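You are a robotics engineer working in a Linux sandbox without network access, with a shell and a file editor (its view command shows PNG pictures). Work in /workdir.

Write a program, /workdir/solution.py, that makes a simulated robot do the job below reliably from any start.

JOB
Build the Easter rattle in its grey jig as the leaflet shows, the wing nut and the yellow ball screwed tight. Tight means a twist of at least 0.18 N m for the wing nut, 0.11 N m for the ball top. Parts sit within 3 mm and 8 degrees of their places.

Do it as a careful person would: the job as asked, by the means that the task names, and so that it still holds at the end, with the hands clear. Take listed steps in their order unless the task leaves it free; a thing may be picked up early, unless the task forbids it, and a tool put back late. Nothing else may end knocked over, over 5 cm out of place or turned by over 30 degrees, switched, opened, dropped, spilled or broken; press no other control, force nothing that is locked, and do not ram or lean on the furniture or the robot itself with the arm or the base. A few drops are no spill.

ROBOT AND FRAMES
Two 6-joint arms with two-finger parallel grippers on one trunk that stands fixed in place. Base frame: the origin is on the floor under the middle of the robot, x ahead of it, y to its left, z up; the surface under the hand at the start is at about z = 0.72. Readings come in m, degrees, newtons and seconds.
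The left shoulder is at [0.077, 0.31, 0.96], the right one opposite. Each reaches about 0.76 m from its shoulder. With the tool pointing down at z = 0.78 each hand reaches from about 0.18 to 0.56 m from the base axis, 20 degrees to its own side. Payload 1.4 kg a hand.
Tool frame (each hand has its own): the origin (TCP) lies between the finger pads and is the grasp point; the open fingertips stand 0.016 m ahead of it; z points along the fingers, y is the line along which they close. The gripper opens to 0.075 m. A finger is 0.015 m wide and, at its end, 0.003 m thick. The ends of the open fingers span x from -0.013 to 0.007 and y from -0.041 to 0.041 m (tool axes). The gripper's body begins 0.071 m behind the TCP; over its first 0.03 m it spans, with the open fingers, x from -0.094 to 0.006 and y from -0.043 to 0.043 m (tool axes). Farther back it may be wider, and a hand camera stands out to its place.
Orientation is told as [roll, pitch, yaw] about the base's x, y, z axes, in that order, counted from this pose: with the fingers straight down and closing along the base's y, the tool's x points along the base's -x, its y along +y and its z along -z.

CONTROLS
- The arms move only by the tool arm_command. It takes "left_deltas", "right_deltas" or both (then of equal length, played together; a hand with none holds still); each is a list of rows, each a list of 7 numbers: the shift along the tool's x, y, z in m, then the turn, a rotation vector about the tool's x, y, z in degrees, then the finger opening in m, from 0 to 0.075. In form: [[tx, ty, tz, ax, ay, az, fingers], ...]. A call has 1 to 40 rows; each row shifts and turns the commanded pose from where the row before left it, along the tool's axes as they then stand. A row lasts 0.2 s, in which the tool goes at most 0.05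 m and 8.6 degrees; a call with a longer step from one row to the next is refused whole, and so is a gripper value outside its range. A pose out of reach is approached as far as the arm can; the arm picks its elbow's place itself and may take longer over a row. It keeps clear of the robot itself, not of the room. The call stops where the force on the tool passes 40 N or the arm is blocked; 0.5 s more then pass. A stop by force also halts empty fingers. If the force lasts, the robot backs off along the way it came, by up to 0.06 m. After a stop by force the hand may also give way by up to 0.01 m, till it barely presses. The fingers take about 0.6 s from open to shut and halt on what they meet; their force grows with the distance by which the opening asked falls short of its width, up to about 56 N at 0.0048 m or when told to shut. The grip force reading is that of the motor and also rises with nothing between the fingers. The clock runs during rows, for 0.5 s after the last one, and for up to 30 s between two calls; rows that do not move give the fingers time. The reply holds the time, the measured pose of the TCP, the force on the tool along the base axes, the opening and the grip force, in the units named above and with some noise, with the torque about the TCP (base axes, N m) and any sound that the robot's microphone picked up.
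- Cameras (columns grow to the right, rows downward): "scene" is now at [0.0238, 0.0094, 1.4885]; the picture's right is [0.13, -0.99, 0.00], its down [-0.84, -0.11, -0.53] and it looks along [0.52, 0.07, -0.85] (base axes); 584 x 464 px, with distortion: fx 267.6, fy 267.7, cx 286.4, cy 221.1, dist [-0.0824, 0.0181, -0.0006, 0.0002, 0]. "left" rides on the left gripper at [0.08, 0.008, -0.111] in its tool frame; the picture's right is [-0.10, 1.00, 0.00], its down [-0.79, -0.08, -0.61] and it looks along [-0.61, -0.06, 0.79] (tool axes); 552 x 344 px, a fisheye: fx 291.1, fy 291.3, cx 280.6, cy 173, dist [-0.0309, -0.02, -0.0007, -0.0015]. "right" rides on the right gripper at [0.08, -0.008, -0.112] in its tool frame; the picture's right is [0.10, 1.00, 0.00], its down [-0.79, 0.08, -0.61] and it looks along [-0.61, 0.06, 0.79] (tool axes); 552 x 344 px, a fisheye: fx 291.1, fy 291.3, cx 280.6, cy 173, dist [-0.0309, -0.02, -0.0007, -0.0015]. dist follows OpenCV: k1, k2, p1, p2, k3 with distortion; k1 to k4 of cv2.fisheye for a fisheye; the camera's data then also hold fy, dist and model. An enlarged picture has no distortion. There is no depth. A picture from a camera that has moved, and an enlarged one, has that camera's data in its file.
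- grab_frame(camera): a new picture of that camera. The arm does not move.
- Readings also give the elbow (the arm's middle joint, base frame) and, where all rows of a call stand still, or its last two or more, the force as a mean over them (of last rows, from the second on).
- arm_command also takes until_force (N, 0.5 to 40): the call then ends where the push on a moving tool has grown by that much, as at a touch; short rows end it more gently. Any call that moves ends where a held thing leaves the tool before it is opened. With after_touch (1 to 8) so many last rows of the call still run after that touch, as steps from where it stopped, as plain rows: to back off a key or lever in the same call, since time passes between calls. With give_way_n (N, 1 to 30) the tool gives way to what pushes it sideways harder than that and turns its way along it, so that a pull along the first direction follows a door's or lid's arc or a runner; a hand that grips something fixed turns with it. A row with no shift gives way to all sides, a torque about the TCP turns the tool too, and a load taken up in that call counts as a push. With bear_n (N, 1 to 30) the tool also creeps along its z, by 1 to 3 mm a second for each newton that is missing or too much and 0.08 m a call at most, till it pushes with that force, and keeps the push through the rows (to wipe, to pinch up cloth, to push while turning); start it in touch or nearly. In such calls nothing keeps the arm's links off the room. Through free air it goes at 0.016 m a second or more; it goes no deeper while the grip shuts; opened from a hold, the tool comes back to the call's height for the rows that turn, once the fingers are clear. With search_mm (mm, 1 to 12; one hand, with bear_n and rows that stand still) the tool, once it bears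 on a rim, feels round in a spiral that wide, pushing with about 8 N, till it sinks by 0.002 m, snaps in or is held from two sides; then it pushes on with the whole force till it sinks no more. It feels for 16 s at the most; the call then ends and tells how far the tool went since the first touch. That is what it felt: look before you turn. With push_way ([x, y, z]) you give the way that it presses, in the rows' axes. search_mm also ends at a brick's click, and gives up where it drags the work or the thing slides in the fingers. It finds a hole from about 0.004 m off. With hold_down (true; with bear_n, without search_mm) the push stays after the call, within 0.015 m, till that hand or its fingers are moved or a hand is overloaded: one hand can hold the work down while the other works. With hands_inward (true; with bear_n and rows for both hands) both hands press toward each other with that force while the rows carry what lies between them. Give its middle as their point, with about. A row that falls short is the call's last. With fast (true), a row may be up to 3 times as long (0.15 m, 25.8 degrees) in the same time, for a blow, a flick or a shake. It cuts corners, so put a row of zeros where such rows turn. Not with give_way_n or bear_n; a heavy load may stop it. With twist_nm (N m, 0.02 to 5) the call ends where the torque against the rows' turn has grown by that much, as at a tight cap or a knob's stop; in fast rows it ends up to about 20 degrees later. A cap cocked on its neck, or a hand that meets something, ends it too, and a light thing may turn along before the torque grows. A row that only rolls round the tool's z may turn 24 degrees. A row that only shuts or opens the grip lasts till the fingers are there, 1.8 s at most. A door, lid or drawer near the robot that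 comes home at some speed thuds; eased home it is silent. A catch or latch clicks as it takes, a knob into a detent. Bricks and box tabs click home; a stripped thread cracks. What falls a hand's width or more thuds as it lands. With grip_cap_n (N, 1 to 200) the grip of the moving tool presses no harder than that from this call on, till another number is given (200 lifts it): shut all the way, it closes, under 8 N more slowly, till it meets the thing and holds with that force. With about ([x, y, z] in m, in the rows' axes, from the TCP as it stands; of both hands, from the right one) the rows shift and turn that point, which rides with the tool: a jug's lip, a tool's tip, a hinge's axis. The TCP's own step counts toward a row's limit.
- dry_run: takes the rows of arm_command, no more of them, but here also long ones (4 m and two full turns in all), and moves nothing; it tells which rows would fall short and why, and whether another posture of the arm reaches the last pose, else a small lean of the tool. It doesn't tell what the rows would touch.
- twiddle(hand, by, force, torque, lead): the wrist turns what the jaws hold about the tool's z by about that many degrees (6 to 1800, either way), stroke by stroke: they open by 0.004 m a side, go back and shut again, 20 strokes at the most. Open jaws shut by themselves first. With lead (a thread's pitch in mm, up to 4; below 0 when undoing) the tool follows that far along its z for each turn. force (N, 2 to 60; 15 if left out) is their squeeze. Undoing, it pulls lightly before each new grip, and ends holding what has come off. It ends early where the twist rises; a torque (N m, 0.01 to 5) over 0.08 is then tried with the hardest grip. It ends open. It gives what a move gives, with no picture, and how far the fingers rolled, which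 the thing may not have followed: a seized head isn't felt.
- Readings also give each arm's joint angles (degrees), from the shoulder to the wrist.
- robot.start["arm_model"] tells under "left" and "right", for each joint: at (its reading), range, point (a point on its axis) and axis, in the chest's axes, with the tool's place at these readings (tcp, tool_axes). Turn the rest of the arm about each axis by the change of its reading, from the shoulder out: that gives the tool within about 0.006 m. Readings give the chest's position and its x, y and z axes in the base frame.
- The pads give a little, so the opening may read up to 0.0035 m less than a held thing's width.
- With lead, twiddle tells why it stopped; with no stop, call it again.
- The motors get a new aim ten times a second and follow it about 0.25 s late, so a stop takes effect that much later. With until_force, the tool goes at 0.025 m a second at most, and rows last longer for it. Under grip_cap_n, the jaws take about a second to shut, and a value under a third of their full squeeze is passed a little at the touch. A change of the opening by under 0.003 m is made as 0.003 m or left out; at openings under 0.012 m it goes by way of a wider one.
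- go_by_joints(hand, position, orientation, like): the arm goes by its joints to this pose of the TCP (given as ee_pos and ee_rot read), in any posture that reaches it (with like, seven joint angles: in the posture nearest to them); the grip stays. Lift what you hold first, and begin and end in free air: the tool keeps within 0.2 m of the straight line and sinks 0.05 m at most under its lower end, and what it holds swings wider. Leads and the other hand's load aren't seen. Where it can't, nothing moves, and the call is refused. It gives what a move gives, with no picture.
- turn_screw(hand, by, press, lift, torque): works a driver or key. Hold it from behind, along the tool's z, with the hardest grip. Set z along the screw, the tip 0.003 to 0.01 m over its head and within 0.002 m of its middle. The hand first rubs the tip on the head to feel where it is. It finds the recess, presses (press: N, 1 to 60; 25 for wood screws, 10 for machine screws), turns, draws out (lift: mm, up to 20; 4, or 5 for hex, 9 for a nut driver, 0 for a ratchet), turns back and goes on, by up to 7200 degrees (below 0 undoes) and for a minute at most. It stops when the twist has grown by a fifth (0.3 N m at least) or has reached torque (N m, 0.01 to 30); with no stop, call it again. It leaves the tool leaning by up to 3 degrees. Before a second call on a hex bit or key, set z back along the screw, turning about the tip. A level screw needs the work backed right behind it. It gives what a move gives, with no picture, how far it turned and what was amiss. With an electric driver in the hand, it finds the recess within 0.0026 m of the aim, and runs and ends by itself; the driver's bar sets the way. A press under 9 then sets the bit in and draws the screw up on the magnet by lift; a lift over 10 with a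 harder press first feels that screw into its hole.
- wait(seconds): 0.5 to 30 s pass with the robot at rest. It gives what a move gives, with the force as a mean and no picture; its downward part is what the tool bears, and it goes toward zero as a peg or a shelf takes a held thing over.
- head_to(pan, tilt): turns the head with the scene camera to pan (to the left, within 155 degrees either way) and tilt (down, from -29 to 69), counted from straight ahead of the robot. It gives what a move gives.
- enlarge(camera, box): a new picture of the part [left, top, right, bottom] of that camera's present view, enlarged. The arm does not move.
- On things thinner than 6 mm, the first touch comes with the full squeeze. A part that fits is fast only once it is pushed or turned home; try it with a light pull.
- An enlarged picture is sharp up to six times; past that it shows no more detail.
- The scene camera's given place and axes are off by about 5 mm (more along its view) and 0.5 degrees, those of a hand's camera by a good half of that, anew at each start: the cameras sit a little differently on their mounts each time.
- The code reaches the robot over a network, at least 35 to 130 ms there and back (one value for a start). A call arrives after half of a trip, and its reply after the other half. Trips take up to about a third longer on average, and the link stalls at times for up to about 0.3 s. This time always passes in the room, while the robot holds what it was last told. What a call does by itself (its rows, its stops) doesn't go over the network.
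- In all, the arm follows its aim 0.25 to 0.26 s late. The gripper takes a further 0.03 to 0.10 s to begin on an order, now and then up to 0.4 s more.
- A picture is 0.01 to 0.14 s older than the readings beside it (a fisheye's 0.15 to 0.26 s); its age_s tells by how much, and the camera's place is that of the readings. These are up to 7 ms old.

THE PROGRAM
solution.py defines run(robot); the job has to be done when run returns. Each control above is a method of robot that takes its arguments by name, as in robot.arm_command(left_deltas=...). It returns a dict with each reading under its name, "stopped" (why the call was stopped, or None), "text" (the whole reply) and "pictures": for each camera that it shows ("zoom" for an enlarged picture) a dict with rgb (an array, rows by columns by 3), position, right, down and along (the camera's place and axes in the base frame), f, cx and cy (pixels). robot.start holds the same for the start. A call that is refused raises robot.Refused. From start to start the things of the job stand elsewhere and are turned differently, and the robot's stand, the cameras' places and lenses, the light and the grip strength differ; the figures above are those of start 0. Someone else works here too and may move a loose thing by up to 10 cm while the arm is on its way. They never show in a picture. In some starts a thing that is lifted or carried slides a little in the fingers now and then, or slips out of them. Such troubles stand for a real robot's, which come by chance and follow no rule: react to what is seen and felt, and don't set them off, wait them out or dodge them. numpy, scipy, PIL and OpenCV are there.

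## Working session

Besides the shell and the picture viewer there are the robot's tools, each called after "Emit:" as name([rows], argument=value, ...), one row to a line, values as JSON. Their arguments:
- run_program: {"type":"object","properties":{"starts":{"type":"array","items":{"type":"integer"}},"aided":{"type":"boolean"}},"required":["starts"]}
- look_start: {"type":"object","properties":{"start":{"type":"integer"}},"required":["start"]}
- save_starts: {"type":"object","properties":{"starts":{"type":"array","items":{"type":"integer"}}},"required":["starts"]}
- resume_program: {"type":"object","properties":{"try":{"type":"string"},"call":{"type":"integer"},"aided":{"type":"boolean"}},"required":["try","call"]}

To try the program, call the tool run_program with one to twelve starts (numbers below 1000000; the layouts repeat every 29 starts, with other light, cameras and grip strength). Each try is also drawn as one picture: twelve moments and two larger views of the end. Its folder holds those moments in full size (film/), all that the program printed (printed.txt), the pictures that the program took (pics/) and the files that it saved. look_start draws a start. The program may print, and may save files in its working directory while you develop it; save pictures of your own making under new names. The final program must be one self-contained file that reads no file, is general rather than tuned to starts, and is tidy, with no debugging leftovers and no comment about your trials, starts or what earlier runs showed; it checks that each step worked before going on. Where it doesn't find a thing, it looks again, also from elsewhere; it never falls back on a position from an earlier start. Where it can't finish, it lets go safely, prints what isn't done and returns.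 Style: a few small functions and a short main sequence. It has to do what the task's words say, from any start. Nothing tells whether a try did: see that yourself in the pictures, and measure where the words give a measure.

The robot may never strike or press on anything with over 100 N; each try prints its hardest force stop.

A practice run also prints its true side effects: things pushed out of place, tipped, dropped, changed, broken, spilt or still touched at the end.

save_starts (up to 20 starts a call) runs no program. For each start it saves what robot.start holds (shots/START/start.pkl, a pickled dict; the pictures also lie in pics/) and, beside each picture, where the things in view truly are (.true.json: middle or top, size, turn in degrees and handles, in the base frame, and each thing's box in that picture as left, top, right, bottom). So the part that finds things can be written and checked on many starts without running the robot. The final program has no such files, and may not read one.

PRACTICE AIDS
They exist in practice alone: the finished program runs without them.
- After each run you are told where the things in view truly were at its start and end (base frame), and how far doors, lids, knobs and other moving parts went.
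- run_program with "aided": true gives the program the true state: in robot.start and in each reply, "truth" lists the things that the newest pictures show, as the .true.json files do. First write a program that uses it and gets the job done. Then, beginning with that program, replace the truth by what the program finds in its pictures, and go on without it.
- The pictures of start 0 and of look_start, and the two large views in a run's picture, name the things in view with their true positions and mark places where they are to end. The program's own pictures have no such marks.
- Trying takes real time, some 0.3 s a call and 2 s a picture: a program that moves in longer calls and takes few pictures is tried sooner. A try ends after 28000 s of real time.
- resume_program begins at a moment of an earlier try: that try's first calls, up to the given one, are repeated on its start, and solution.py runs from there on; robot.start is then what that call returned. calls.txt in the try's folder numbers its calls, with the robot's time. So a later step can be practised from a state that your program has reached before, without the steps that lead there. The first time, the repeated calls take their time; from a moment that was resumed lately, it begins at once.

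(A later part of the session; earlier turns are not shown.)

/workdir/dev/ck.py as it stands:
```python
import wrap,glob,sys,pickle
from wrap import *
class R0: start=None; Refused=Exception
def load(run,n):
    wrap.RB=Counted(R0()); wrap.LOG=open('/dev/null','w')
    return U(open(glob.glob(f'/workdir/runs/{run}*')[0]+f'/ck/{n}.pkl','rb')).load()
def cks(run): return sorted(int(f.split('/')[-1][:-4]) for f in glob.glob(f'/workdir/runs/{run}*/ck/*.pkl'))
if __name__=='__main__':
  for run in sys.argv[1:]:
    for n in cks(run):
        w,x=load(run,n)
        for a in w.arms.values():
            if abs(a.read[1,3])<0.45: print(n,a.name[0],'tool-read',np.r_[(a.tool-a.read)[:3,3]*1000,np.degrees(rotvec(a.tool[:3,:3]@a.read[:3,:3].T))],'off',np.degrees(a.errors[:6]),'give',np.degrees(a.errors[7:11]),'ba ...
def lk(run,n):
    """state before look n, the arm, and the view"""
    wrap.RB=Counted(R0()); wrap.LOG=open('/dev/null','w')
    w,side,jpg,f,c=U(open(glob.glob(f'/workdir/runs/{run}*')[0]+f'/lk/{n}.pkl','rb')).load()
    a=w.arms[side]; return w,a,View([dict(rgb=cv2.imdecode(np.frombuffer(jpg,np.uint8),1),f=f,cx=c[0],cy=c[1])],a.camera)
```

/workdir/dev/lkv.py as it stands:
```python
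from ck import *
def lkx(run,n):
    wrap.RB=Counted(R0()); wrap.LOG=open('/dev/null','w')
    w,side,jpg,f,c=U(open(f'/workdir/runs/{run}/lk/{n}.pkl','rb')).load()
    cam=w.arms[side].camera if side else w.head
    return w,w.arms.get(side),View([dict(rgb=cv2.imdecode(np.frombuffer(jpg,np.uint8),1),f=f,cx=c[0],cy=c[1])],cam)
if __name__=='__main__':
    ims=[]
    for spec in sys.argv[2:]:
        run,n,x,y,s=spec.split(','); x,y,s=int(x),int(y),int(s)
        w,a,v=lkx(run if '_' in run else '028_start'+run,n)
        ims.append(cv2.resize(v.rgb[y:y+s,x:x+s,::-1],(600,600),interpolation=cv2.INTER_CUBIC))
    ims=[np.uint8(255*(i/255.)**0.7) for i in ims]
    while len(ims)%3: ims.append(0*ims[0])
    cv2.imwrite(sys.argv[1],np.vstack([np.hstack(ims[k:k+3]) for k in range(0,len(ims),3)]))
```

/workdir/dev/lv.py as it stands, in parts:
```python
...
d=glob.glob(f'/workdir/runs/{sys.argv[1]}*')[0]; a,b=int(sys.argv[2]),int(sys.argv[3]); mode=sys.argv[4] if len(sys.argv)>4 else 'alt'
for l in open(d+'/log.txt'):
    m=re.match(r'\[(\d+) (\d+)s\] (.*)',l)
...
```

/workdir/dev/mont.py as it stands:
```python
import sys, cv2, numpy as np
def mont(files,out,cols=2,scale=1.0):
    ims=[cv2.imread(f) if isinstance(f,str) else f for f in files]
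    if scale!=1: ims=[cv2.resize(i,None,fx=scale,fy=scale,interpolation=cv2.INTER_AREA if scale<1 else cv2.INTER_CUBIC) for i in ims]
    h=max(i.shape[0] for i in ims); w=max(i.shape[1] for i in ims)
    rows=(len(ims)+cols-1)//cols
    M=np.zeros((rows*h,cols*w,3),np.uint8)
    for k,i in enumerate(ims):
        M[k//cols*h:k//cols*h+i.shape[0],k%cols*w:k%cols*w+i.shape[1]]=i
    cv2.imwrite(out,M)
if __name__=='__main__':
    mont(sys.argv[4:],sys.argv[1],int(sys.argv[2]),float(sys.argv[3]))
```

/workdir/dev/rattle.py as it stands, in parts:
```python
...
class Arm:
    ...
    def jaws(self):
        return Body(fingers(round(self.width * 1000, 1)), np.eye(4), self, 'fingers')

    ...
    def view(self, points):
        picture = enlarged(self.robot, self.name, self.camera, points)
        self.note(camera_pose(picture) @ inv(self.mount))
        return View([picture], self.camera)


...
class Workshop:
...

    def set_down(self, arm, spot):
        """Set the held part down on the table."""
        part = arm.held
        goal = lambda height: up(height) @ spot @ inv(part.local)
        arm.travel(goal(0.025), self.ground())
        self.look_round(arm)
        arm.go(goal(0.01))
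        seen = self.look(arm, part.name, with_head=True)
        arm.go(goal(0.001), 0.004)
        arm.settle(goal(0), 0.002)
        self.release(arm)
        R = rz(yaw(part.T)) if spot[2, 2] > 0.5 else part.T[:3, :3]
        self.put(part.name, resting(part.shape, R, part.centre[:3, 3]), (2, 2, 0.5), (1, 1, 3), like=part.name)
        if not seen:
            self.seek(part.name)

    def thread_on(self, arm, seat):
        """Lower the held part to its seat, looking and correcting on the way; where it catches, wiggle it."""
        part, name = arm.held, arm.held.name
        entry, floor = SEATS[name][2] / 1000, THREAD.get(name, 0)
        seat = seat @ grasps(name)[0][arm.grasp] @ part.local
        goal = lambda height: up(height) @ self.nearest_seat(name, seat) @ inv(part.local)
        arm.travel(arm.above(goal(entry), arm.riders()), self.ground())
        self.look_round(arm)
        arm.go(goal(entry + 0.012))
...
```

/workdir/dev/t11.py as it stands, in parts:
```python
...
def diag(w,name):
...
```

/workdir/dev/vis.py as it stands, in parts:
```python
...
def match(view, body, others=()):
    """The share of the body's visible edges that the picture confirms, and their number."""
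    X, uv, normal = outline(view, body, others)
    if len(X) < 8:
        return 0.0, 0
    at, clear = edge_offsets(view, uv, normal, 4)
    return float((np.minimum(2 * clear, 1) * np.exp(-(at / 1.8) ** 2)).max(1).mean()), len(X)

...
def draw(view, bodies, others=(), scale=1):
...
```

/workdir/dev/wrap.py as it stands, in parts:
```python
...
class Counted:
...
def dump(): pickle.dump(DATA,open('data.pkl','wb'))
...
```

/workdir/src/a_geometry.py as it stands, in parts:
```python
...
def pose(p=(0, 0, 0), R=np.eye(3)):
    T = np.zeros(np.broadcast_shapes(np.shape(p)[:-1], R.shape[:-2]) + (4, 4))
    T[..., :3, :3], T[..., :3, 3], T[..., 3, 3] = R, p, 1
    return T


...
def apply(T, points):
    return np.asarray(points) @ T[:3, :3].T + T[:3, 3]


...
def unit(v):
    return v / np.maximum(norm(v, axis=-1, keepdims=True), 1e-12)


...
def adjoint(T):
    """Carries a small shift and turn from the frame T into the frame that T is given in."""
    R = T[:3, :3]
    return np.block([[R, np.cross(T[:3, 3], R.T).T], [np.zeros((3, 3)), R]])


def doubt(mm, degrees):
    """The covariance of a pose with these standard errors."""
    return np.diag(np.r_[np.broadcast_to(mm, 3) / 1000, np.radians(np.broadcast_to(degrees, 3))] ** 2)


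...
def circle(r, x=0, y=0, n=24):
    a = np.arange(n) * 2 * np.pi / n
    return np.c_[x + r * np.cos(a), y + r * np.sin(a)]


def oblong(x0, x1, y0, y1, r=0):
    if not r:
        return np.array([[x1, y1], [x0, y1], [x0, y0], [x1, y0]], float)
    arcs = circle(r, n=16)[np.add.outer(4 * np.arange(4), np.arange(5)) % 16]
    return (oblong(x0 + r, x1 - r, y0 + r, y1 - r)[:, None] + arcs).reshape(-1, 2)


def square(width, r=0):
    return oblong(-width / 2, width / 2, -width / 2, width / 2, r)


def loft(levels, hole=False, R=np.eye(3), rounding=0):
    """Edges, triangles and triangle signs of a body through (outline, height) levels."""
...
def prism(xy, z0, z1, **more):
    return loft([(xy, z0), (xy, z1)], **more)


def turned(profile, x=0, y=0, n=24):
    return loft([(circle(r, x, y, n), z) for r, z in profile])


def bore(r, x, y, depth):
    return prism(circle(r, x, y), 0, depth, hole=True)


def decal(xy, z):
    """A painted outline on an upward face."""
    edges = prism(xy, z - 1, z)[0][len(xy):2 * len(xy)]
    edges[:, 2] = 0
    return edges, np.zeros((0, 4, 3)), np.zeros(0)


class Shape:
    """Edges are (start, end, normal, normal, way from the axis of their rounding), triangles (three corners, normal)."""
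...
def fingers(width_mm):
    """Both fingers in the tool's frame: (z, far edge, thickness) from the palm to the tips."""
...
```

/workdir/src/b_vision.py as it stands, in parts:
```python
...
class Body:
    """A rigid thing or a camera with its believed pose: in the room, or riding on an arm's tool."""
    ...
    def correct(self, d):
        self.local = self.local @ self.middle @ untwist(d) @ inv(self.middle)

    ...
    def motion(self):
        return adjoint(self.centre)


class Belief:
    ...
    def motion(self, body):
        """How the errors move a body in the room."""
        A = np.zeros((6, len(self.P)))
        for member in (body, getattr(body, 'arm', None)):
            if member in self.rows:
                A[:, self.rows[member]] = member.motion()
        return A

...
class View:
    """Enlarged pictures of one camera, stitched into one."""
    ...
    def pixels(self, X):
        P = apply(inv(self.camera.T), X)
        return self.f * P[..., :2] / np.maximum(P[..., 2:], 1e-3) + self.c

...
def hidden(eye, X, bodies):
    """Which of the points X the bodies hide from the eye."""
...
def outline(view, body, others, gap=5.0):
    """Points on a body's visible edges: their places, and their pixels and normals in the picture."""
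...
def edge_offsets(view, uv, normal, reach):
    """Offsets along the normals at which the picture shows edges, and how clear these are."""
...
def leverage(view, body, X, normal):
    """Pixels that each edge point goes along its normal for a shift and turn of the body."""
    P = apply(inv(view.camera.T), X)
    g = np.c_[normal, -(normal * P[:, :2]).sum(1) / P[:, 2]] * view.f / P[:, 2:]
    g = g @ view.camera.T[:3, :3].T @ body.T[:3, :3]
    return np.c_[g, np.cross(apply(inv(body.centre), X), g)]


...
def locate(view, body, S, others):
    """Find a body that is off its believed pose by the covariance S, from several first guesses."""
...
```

View /tmp/m.png

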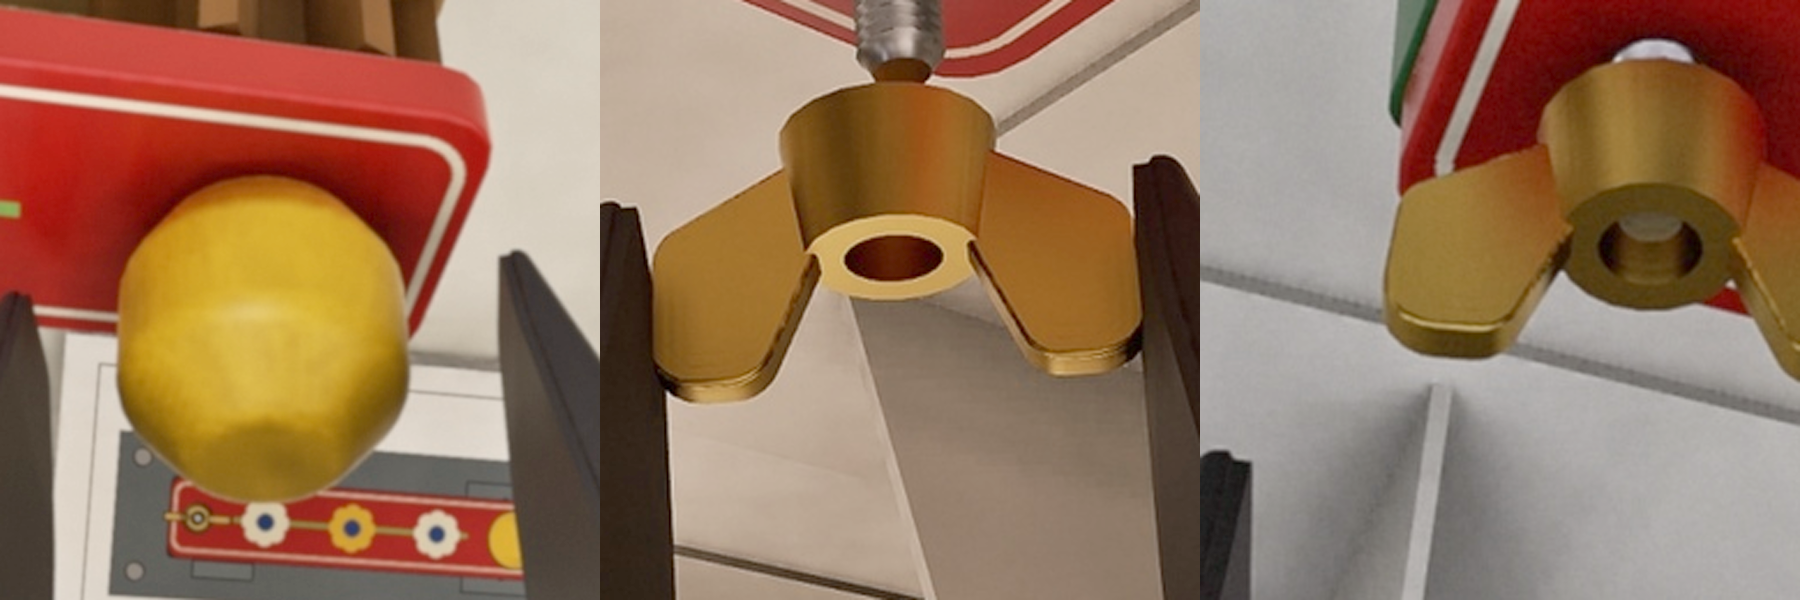

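```bash
cd /workdir/dev; cat > ba2.py <<'E'
from lkv import *
import re,json,random
from types import SimpleNamespace as NS
D0=dict(jx0=-54.9,jx1=205.3,jy=40,jh=7.5,jr=.3,sw=55.5,st=45.5,sh=23,px0=135.2,px1=165,po=28.9,pi=21,pt=79.9,pl=85.9,
 hcr=3.2,her=1.5,h1r=7.45,h1=80.8,h2w=10,h2=104,h2c=8,h2t=105.2,h3r=4.5,h3=113.2,h3c=3.5,h3t=114.2,h4r=2.85,h4=124.4,h4c=1.85,h4t=125.4,
 cr=6.2,er=.8,phr=8,sr=2.95,s1=53.2,sc=1.95,s2=54.2,sx=166,dr=3,d1=21,dc=2,d2=22,dx=134,dy=11.5,
 t0=12.76,t0w=2.5,t1=21.9,t1w=1.92,ch=10.5,cz=80.5,
 bh=25.3,bcr=3.25,ber=.8,bsw=2.05,bsx=148.3,bdr=3.6,bsr=3.6,rr=.2,
 q1=5,q2=3.6,fr=4.6,f1=43.6,f2=87.7,f3=131.9,oy=2.9,iy=4.3,ox=2.7,ix=3.9,orr=4.2,ir=2.8,
 n0=7.1,n1=5.9,nh=9,nb=3.25,nt=1.55,nr=.3,
 **{f'w{k}{c}':v*1.02 for k,p in enumerate([[6.6, 2.3], [14.4, 6.5], [15.4,8.2], [15.8, 14.2], [15.2, 16.3], [13.1, 17.5], [10, 17.5],[8.6,16.4], [5.4, 8.8]]) for c,v in zip('xz',p)},
 **{f'b{k}{c}':v for k,p in enumerate([(10.8, 0), (14.7, 7.1), (14.7, 19.5), (7.9, 27.6)]) for c,v in zip('rz',p)})
FIX=('b0z','w0x','w8z','w3z','w5x','w6x')
def shapes(D,only=None):
    d=NS(**D); S={}
    cheek=lambda:prism(oblong(-20,180,-20,20,d.cr),0,8,rounding=d.er)
    S['jig']=lambda:Shape(prism(oblong(d.jx0,d.jx1,-d.jy,d.jy),0,d.jh,rounding=d.jr),prism(square(d.sw),d.jh,d.st),prism(square(d.sh),d.jh,d.st,hole=True),
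        prism([[d.po,d.jh],[d.po,d.pl],[d.pi,d.pl],[d.pi,d.pt],[-d.pi,d.pt],[-d.pi,d.pl],[-d.po,d.pl],[-d.po,d.jh]],d.px0,d.px1,R=SIDEWAYS))
    S['handle']=lambda:Shape(prism(square(22,d.hcr),0,72,rounding=d.her),prism(circle(d.h1r),72,d.h1),loft([(square(d.h2w),d.h1),(square(d.h2w),d.h2),(square(d.h2c),d.h2t)]),
        turned([(d.h3r,d.h2t),(d.h3r,d.h3),(d.h3c,d.h3t)]),turned([(d.h4r,d.h3t),(d.h4r,d.h4),(d.h4c,d.h4t)]))
    S['plain']=lambda:Shape(cheek(),bore(d.phr,0,0,8),turned([(d.sr,8),(d.sr,d.s1),(d.sc,d.s2)],d.sx,0,16),*[turned([(d.dr,8),(d.dr,d.d1),(d.dc,d.d2)],d.dx,y,16) for y in (-d.dy,d.dy)])
    tooth=np.array([[d.t0,-d.t0w],[d.t1,-d.t1w],[d.t1,d.t1w],[d.t0,d.t0w]])
    S['cog']=lambda:Shape(prism(np.vstack([tooth@R[:2,:2].T for R in rz(np.arange(22.5,360,45))]),0,24),prism(square(d.ch),0,24,hole=True))
    rim=oblong(120,180,-20,20,d.bcr)
    S['block']=lambda:Shape(prism(np.vstack([rim[:10],[[120,d.bsw],[d.bsx,d.bsw],[d.bsx,-d.bsw],[120,-d.bsw]],rim[10:]]),0,d.bh,rounding=d.ber),bore(d.bdr,d.dx,d.dy,d.bh),bore(d.bdr,d.dx,-d.dy,d.bh),bore(d.bsr,d.sx,0,d.bh))
    S['reed']=lambda:Shape(prism(oblong(-65,65,-1.5,1.5),0,24,rounding=d.rr))
    S['painted']=lambda:Shape(cheek(),bore(d.q1,0,0,8),bore(d.q2,d.sx,0,8),*[decal(circle(d.fr,x),8) for x in (d.f1,d.f2,d.f3)],
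        *[decal(oblong(ex-20,180-ex,ey-20,20-ey,r),8) for ex,ey,r in ((d.ox,d.oy,d.orr),(d.ix,d.iy,d.ir))])
    wing=[[D[f'w{k}x'],D[f'w{k}z']] for k in range(9)]
    S['nut']=lambda:Shape(turned([(d.n0,0),(d.n1,d.nh)]),bore(d.nb,0,0,d.nh),*[prism(wing,-d.nt,d.nt,R=rz(a)@FACING,rounding=d.nr) for a in (0,180)])
    S['ball']=lambda:Shape(turned([(D[f'b{k}r'],D[f'b{k}z']) for k in range(4)]),creases=False)
    return {k:f() for k,f in S.items()}
def seats(D):
    d=NS(**D); z=d.pt
    return {k:np.array(v)/1000 for k,v in dict(jig=(0,0,0),handle=(0,0,z-72),plain=(0,0,z),cog=(0,0,z-72+d.cz),block=(0,0,z+8),reed=(82.5,0,z+8),painted=(0,0,z+8+d.bh),nut=(d.sx,0,z+16+d.bh),ball=(0,0,z-72+d.h3t)).items()}
def edge_ends(edges,eye):
    start,end,first,second,corner=edges.swapaxes(0,1); sight=eye-start
    one,two=dot(sight,first)[:,None],dot(sight,second)[:,None]; rim=(one>0)!=(two>0)
    rounded=dot(corner,first)[:,None]*unit(np.where(rim,abs(two)*first+abs(one)*second,corner))-corner
    return np.stack([start+rounded,end+rounded],1),rim[:,0],one[:,0]>0
def outl(view,body,others,gap=6.):
    eye=view.camera.T[:3,3]; E,rim,one=edge_ends(body.shape.edges,apply(inv(body.T),eye)); idx=np.flatnonzero(rim|body.shape.sharp&one)
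    ends=apply(body.T,E[idx]); depth=apply(inv(view.camera.T),ends)[...,2].clip(0.03)
    length=norm(np.cross(ends[:,1]-ends[:,0],unit(ends.mean(1)-eye)),axis=1)*view.f/depth.mean(1)
    total=np.r_[0,np.cumsum(length)]; at=np.arange(gap/2,total[-1],gap); k=np.searchsorted(total,at)-1
    t=((at-total[k])/length[k]); t=(t*depth[k,0]/(t*depth[k,0]+(1-t)*depth[k,1]))[:,None]
    along=ends[k,1]-ends[k,0]; X=ends[k,0]+along*t; uv=view.pixels(X)
    keep=np.flatnonzero(((uv>5)&(uv<view.size-6)).all(1)); keep=keep[~hidden(eye,X[keep],[body,*others])]
    return X[keep],uv[keep],unit(view.pixels(X[keep]+along[keep]/100)-uv[keep])@[[0,1],[-1,0]],idx[k[keep]],t[keep]
def catalogue():
    """(run, n, phase, name)"""
    out=[]
    for run in sorted(glob.glob('/workdir/runs/028_*'))+['/workdir/runs/020_start7','/workdir/runs/021_start7']:
        phase=('screw','nut') if '020' in run else None; L=open(run+'/log.txt').read().split('\n')
        for i,l in enumerate(L):
            m=re.match(r'\[(\d+) \d+s\] (.*)',l)
            if not m: continue
            t=m[2].split()
            if t[0]=='==' and t[1]=='pick': phase=('pick',t[3])
            if t[0]=='==' and t[1] in('thread_on','set_down'): phase=(t[1],phase[1] if phase else 'ball')
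            if t[0]=='==' and t[1]=='screw': phase=('screw',t[2])
            if t[0]=='==' and t[1] in('scout',): phase=('scout','')
            if t[0]=='==' and t[1]=='TROUBLE' and '_start8' not in run: break
            if t[0] in('look','round') and t[1]!='head' and phase and os.path.exists(f'{run}/lk/{m[1]}.pkl'):
                out.append((run.split('/')[-1],int(m[1]),'inspect' if phase[0]=='thread_on' and 'inspect' in L[i+2] else phase[0]+('R' if t[0]=='round' else ''),phase[1]))
    return out
def prepare(run,n,phase,name,D):
    w,a,v=lkx(run,n); jaws=a.jaws; bodies=[*w.things.values(),jaws]; Z=seats(D)
    built=['jig',*w.done]+([name] if phase in('inspect','screw','screwR') and name not in w.done else [])
    fit={}
    for k in dict.fromkeys([*built,name]):
        b=w.things[k]; o=[x for x in bodies if x is not b]; c=len(outline(v,b,o)[0])
        if c>40:
            s,d,_=locate(v,b,doubt(.7,.7) if b.arm else doubt(2,1),o); fit[k]=(s,c,b.moved(d).T)
    good={k:f for k,f in fit.items() if f[0]>0.55}
    if not good: return
    jig=w.things['jig'].T; B={}; prior={}
    for k in built:
        T=inv(jig)@w.things[k].T; p=Z[k].copy()
        if k in('nut','ball'): p[2]=np.clip(T[2,3],p[2],p[2]+.006)
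        B[k]=jig@pose(p,rz(yaw(T) if k in('handle','cog','nut','ball') else round(yaw(T)/180)*180))
        prior[k]=dict(jig=doubt(.01,.01),handle=doubt((.5,.5,.03),(.5,.5,2)),plain=doubt((.6,.6,.03),(.1,.03,.3)),cog=doubt((.6,.6,.03),(.5,.5,2)),block=doubt((.6,.6,.03),(.1,.05,1)),
            reed=doubt((2,.7,.03),(2,.05,1)),painted=doubt((.6,.6,.03),(.1,.05,.3)),nut=doubt((.6,.6,4),(1.5,1.5,20)),ball=doubt((.6,.6,3),(1,1,1)))[k]
    cam=v.camera.T; anchors=[k for k in good if k in built and k not in('nut','ball','reed')]
    if anchors:
        k=max(anchors,key=lambda k:good[k][1]*good[k][0]**2); G=B[k]@inv(good[k][2])
        for q in ('nut','ball'):
            if q in built and q in good:
                T=G@good[q][2]; eye=(G@cam)[:3,3]; m=apply(T,SHAPES[q].middle); ray=m-eye; s=(B[q][:2,3]-eye[:2])@ray[:2]/(ray[:2]@ray[:2])
                B[q]=pose([*B[q][:2,3],(eye+s*ray)[2]-SHAPES[q].middle[2]],rz(yaw(T)))
    else: G=np.eye(4); prior={}
    if name not in built and name in good: B[name]=G@good[name][2]; prior[name]=doubt(5,3)
    for k,b in w.things.items():
        if k not in B: B[k]=G@b.T
    return dict(run=run,n=n,phase=phase,name=name,cam=G@cam,B=B,prior=prior,built=built,jaws=(round(a.width*1000,1),inv(cam)@jaws.T))
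def solve(it,SH,dE,dZ,keys,blurs,draw=None):
    if 'jpg' not in it:
        it['jpg'],it['f'],it['c']=U(open(f"/workdir/runs/{it['run']}/lk/{it['n']}.pkl",'rb')).load()[2:]
    cam=Body(None,it['cam']); v=View([dict(rgb=cv2.imdecode(np.frombuffer(it['jpg'],np.uint8),1),f=it['f'],cx=it['c'][0],cy=it['c'][1])],cam)
    B={k:Body(SH.get(k,SHAPES[k]),T,name=k) for k,T in it['B'].items()}; names=list(it['prior']); nf=6*len(names)+6
    moved=it.setdefault('moved',np.zeros(nf)); W=block_diag(inv(doubt(30,10)),*[inv(it['prior'][k]) for k in names])
    def tie(a,b,x,mm):
        if a in names and b in names and a in it['built'] and b in it['built']:
            p=apply(B['jig'].T,[x,0,.12]); A=np.zeros((2,nf))
            for k,s in((a,1),(b,-1)): j=6+6*names.index(k); A[:,j:j+6]=s*(adjoint(pose(-p))@B[k].motion())[:2]
            return A.T@A/(mm/1000)**2
        return 0
    W=W+tie('nut','plain',.166,.12)+tie('painted','plain',.166,.3)+tie('block','plain',.15,.3)+tie('ball','handle',0,.12)+tie('painted','handle',0,.3)+tie('cog','handle',0,.2)+tie('plain','handle',0,.5)
    for blur in blurs:
        rows=[]; jaws=Body(fingers(it['jaws'][0]),cam.T@it['jaws'][1]); last=blur is blurs[-1]; who=[]
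        for j,k in enumerate(names):
            b=B[k]; X,uv,nr,ei,t=outl(v,b,[x for x in B.values() if x is not b]+[jaws])
            if len(X)<5: continue
            J=np.zeros((len(X),nf+len(keys))); L=leverage(v,b,X,nr); J[:,6+6*j:12+6*j]=L; J[:,:6]=-L@adjoint(inv(b.centre)@cam.T)
            if last:
                eye=apply(inv(b.T),cam.T[:3,3]); E0=edge_ends(b.shape.edges[ei],eye)[0]
                for q,e in dE[k]:
                    de=(edge_ends(e[ei],eye)[0]-E0)/.01; J[:,nf+q]=dot(de[:,0]*(1-t)+de[:,1]*t,L[:,:3]).clip(-30,30)
                if k in it['built']: J[:,nf:]+=L[:,:3]@b.T[:3,:3].T@B['jig'].T[:3,:3]@dZ[k]
            rows.append((J,*edge_offsets(v,uv,nr,int(2.5*blur)+2))); who+=[k]*len(X)
        if not rows: return None
        J,at,clear=(np.concatenate(x) for x in zip(*rows)); d=np.zeros(nf); Jp=J[:,:nf]
        for _ in range(5):
            near=np.exp(-.5*((at-(Jp@d)[:,None])/blur)**2); p=clear*near/((clear*near).sum(1,keepdims=True)+.15)/(2*blur**2)
            H=Jp.T@(Jp*p.sum(1)[:,None])+W; d=np.linalg.solve(H,Jp.T@(p*at).sum(1)-W@moved)
        g0=-W@moved; moved+=d; cam.correct(d[:6])
        for j,k in enumerate(names): B[k].correct(d[6+6*j:12+6*j])
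    it['cam']=cam.T; it['B']={k:b.T for k,b in B.items()}; m=(np.minimum(2*clear,1)*near).max(1); who=np.array(who)
    it['scores']={k:m[who==k].mean() for k in names if (who==k).sum()>30}; it['score']=m.mean()
    if draw: cv2.imwrite(draw,dbg.draw(v,[B[k] for k in names],[jaws]))
    F=J.T@(J*p.sum(1)[:,None]); g=J.T@(p*at).sum(1); g[:nf]+=g0; K=np.linalg.solve(H,F[:nf,nf:]); it['K']=K
    return F[nf:,nf:]-F[nf:,:nf]@K,g[nf:]-K.T@g[:nf]
def derivs(D):
    keys=[k for k in D if k not in FIX]; SH=shapes(D); dE={k:[] for k in SH}; Z=seats(D); dZ={k:np.zeros((3,len(keys))) for k in SH}
    for q,key in enumerate(keys):
        D2={**D,key:D[key]+.01}; S2=shapes(D2); Z2=seats(D2)
        for k in SH:
            if not np.array_equal(S2[k].edges,SH[k].edges): dE[k].append((q,S2[k].edges))
            dZ[k][:,q]=(Z2[k]-Z[k])/.01
    return SH,dE,dZ,keys
if __name__=='__main__':
    wrap.RB=Counted(R0())
    if sys.argv[1]=='prep':
        random.seed(1); C=catalogue(); groups={}
        for c in C: groups.setdefault((c[0],c[2],c[3]),[]).append(c)
        pick=[c for k,g in groups.items() if k[1]!='scoutR' for c in random.sample(g,min(len(g),dict(screw=14,thread_on=2).get(k[1],1))) if k[1] not in('pickR','set_downR','set_down') or random.random()<.3]
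        print(len(C),len(pick),flush=True); items=[]
        for c in pick:
            try: it=prepare(*c,D0)
            except KeyError as e: continue
            if it and it['prior']: items.append(it)
        pickle.dump((D0,items),open('/workdir/dev/ba2.pkl','wb')); print(len(items))
    else:
        D,items=pickle.load(open('/workdir/dev/ba2.pkl','rb'))
        for rnd in range(int(sys.argv[1])):
            SH,dE,dZ,keys=derivs(D); H=np.eye(len(keys))*20; g=-20*np.array([D[k]-D0[k] for k in keys]); used=0
            for it in items:
                x=solve(it,SH,dE,dZ,keys,(2.,1.3) if 'K' in it else (5.,3.5,2.5,1.8,1.3))
                if x and it['score']>.5: H+=x[0]; g+=x[1]; used+=1
            s=np.linalg.solve(H,g); Z=seats(D); D={**D,**{k:D[k]+x for k,x in zip(keys,s)}}; Z2=seats(D)
            for it in items:
                for k in it['built']: it['B'][k]=pose(it['B']['jig'][:3,:3]@(Z2[k]-Z[k]))@it['B'][k]
                it.pop('jpg',0)
            print(used,'views; max step',abs(s).max().round(2),{k:round(np.median([it['scores'][k] for it in items if k in it.get('scores',())]),3) for k in SH},flush=True)
            pickle.dump((D,items),open('/workdir/dev/ba2.pkl','wb'))
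        sd=np.sqrt(np.diag(inv(H)))
        print(', '.join(f'{k} {D0[k]:.1f}>{D[k]:.2f}'+(f'({x:.2f})' if x>.04 else '') for k,x in zip(keys,sd)))
E
export OMP_NUM_THREADS=1 OPENBLAS_NUM_THREADS=1; time python ba2.py prep && time python ba2.py 2
```

```text
2622 393
373
369 views; max step 0.95 {'jig': np.float64(0.783), 'handle': np.float64(0.593), 'plain': np.float64(0.699), 'cog': np.float64(0.693), 'block': np.float64(0.785), 'reed': np.float64(0.79), 'painted': np.float64(0.788), 'nut': np.float64(0.622), 'ball': np.float64(0.76)}
369 views; max step 0.85 {'jig': np.float64(0.785), 'handle': np.float64(0.607), 'plain': np.float64(0.727), 'cog': np.float64(0.71), 'block': np.float64(0.818), 'reed': np.float64(0.8), 'painted': np.float64(0.844), 'nut': np.float64(0.708), 'ball': np.float64(0.825)}
jx0 -54.9>-54.87(0.05), jx1 205.3>206.29(0.10), jy 40.0>40.06, jh 7.5>7.56(0.07), jr 0.3>0.22(0.09), sw 55.5>55.61, st 45.5>45.64(0.07), sh 23.0>23.29, px0 135.2>136.17(0.05), px1 165.0>166.23(0.05), po 28.9>28.84, pi 21.0>20.81, pt 79.9>80.31(0.08), pl 85.9>86.02(0.08), hcr 3.2>3.15(0.09), her 1.5>1.05(0.14), h1r 7.5>7.44, h1 80.8>80.50, h2w 10.0>10.05, h2 104.0>104.25, h2c 8.0>8.02(0.06), h2t 105.2>105.37, h3r 4.5>4.51, h3 113.2>113.40, h3c 3.5>3.42, h3t 114.2>114.37, h4r 2.9>2.86, h4 124.4>124.23(0.05), h4c 1.9>1.98, h4t 125.4>125.44, cr 6.2>6.06, er 0.8>0.50, phr 8.0>8.06, sr 3.0>2.92, s1 53.2>53.01(0.04), sc 1.9>2.00, s2 54.2>54.20, sx 166.0>166.04, dr 3.0>2.96, d1 21.0>21.04(0.06), dc 2.0>1.85, d2 22.0>22.19(0.07), dx 134.0>133.98, dy 11.5>11.58, t0 12.8>12.76, t0w 2.5>2.50, t1 21.9>21.92, t1w 1.9>1.95, ch 10.5>10.47, cz 80.5>80.38, bh 25.3>25.43, bcr 3.2>3.10(0.05), ber 0.8>0.32, bsw 2.0>2.00, bsx 148.3>148.20(0.04), bdr 3.6>3.58, bsr 3.6>3.64, rr 0.2>0.17(0.06), q1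 5.0>5.15, q2 3.6>3.80, fr 4.6>4.61, f1 43.6>43.58(0.05), f2 87.7>87.60(0.07), f3 131.9>131.90(0.04), oy 2.9>2.87, iy 4.3>4.18, ox 2.7>2.17, ix 3.9>3.41, orr 4.2>5.84(0.06), ir 2.8>4.32(0.08), n0 7.1>7.45, n1 5.9>6.00, nh 9.0>9.09, nb 3.2>3.32, nt 1.6>1.61, nr 0.3>0.04(0.07), w0z 2.3>2.21(0.05), w1x 14.7>14.96(0.11), w1z 6.6>6.70(0.08), w2x 15.7>16.00(0.05), w2z 8.4>8.19(0.13), w3x 16.1>16.46(0.04), w4x 15.5>15.85(0.05), w4z 16.6>16.67(0.06), w5z 17.9>17.97(0.05), w6z 17.9>17.90(0.05), w7x 8.8>8.57(0.05), w7z 16.7>16.71(0.09), w8x 5.5>5.46, b0r 10.8>11.00(0.07), b1r 14.7>15.00, b1z 7.1>6.99(0.09), b2r 14.7>14.83, b2z 19.5>19.85(0.09), b3r 7.9>8.37(0.07), b3z 27.6>27.49(0.11)
real	3m23.514s
user	3m22.333s
sys	0m2.264s

real	1m4.890s
user	1m5.518s
sys	0m2.167s
```

```bash
cd /workdir/dev; export OMP_NUM_THREADS=1 OPENBLAS_NUM_THREADS=1; time python ba2.py 7 | sed 's/np.float64//g' | tail -3
```

```text
370 views; max step 0.02 {'jig': (0.789), 'handle': (0.633), 'plain': (0.77), 'cog': (0.703), 'block': (0.816), 'reed': (0.781), 'painted': (0.878), 'nut': (0.769), 'ball': (0.819)}
370 views; max step 0.02 {'jig': (0.787), 'handle': (0.631), 'plain': (0.776), 'cog': (0.708), 'block': (0.819), 'reed': (0.781), 'painted': (0.878), 'nut': (0.771), 'ball': (0.819)}
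jx0 -54.9>-54.86(0.05), jx1 205.3>206.39(0.10), jy 40.0>40.06, jh 7.5>7.56(0.07), jr 0.3>0.18(0.09), sw 55.5>55.65, st 45.5>45.65(0.07), sh 23.0>23.57, px0 135.2>136.37(0.05), px1 165.0>166.43(0.05), po 28.9>28.85, pi 21.0>20.52, pt 79.9>80.32(0.08), pl 85.9>85.86(0.08), hcr 3.2>3.15(0.09), her 1.5>1.06(0.14), h1r 7.5>7.49, h1 80.8>80.16, h2w 10.0>10.05, h2 104.0>104.29, h2c 8.0>8.10(0.06), h2t 105.2>105.40, h3r 4.5>4.52, h3 113.2>113.43, h3c 3.5>3.42, h3t 114.2>114.39, h4r 2.9>2.89, h4 124.4>123.95(0.07), h4c 1.9>1.99, h4t 125.4>125.46, cr 6.2>6.04, er 0.8>0.42, phr 8.0>8.15, sr 3.0>2.93, s1 53.2>52.81(0.06), sc 1.9>2.01, s2 54.2>54.10, sx 166.0>166.05, dr 3.0>2.96, d1 21.0>21.02(0.06), dc 2.0>1.85, d2 22.0>22.23(0.06), dx 134.0>133.98, dy 11.5>11.59, t0 12.8>12.77, t0w 2.5>2.50, t1 21.9>21.93, t1w 1.9>1.95, ch 10.5>10.46, cz 80.5>80.40, bh 25.3>25.47, bcr 3.2>3.02(0.05), ber 0.8>0.31, bsw 2.0>1.97, bsx 148.3>148.15(0.04), bdr 3.6>3.58, bsr 3.6>3.69, rr 0.2>0.16(0.06), q1 5.0>5.18, q2 3.6>3.87, fr 4.6>4.62, f1 43.6>43.61(0.05), f2 87.7>87.60(0.07), f3 131.9>131.90, oy 2.9>2.85, iy 4.3>4.16, ox 2.7>2.08, ix 3.9>3.32, orr 4.2>5.93(0.05), ir 2.8>4.55(0.06), n0 7.1>7.48, n1 5.9>6.02, nh 9.0>9.12, nb 3.2>3.32, nt 1.6>1.68, nr 0.3>0.18(0.07), w0z 2.3>2.15(0.05), w1x 14.7>14.94(0.12), w1z 6.6>6.67(0.09), w2x 15.7>16.00(0.05), w2z 8.4>8.06(0.13), w3x 16.1>16.64, w4x 15.5>16.08(0.05), w4z 16.6>16.70(0.06), w5z 17.9>18.03(0.05), w6z 17.9>17.95(0.04), w7x 8.8>8.52(0.05), w7z 16.7>16.76(0.08), w8x 5.5>5.10, b0r 10.8>11.02(0.07), b1r 14.7>15.02, b1z 7.1>7.01(0.09), b2r 14.7>14.84, b2z 19.5>19.88(0.09), b3r 7.9>8.38(0.08), b3z 27.6>27.51(0.11)
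real	2m42.637s
user	2m45.469s
sys	0m6.601s
```

```bash
cd /workdir/dev; export OMP_NUM_THREADS=1 OPENBLAS_NUM_THREADS=1; cat > /tmp/a.py <<'E'
import sys; sys.path.insert(0,'/workdir/dev')
from ba2 import *
wrap.RB=Counted(R0())
D,items=pickle.load(open('ba2.pkl','rb')); SH,dE,dZ,keys=derivs(D)
print([[round(D[f'w{k}x'],1),round(D[f'w{k}z'],1)] for k in range(9)])
sel=[[it for it in items if it['phase']==p and it['name']==n][k] for p,n,k in (('screw','nut',3),('thread_on','nut',7),('inspect','handle',2),('inspect','cog',3),('thread_on','plain',3),('screw','ball',2))]
for k,it in enumerate(sel): solve(it,SH,dE,dZ,keys,(2.,1.3),f'/tmp/v{k}.jpg'); print(it['run'],it['n'],{k:round(float(v),2) for k,v in it['scores'].items()})
E
python /tmp/a.py | sed 's/np.float64//g'; python mont.py /tmp/m.png 3 1 /tmp/v[0-5].jpg
```

```text
[[6.7, (2.2)], [(14.9), (6.7)], [(16.0), (8.1)], [(16.6), 14.5], [(16.1), (16.7)], [13.4, (18.0)], [10.2, (18.0)], [(8.5), (16.8)], [(5.1), 9.0]]
028_start8 1448 {'block': 0.6, 'painted': 0.73, 'nut': 0.14}
028_start8 712 {'block': 0.94, 'painted': 0.88, 'nut': 0.83}
028_start10 127 {'jig': 0.86, 'handle': 0.7}
028_start13 282 {'jig': 0.58, 'handle': 0.67, 'plain': 0.85, 'cog': 0.78}
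028_start1 267 {'jig': 0.51, 'handle': 0.53}
021_start7 880 {'plain': 0.65, 'cog': 0.61, 'painted': 0.9, 'ball': 0.83}
```

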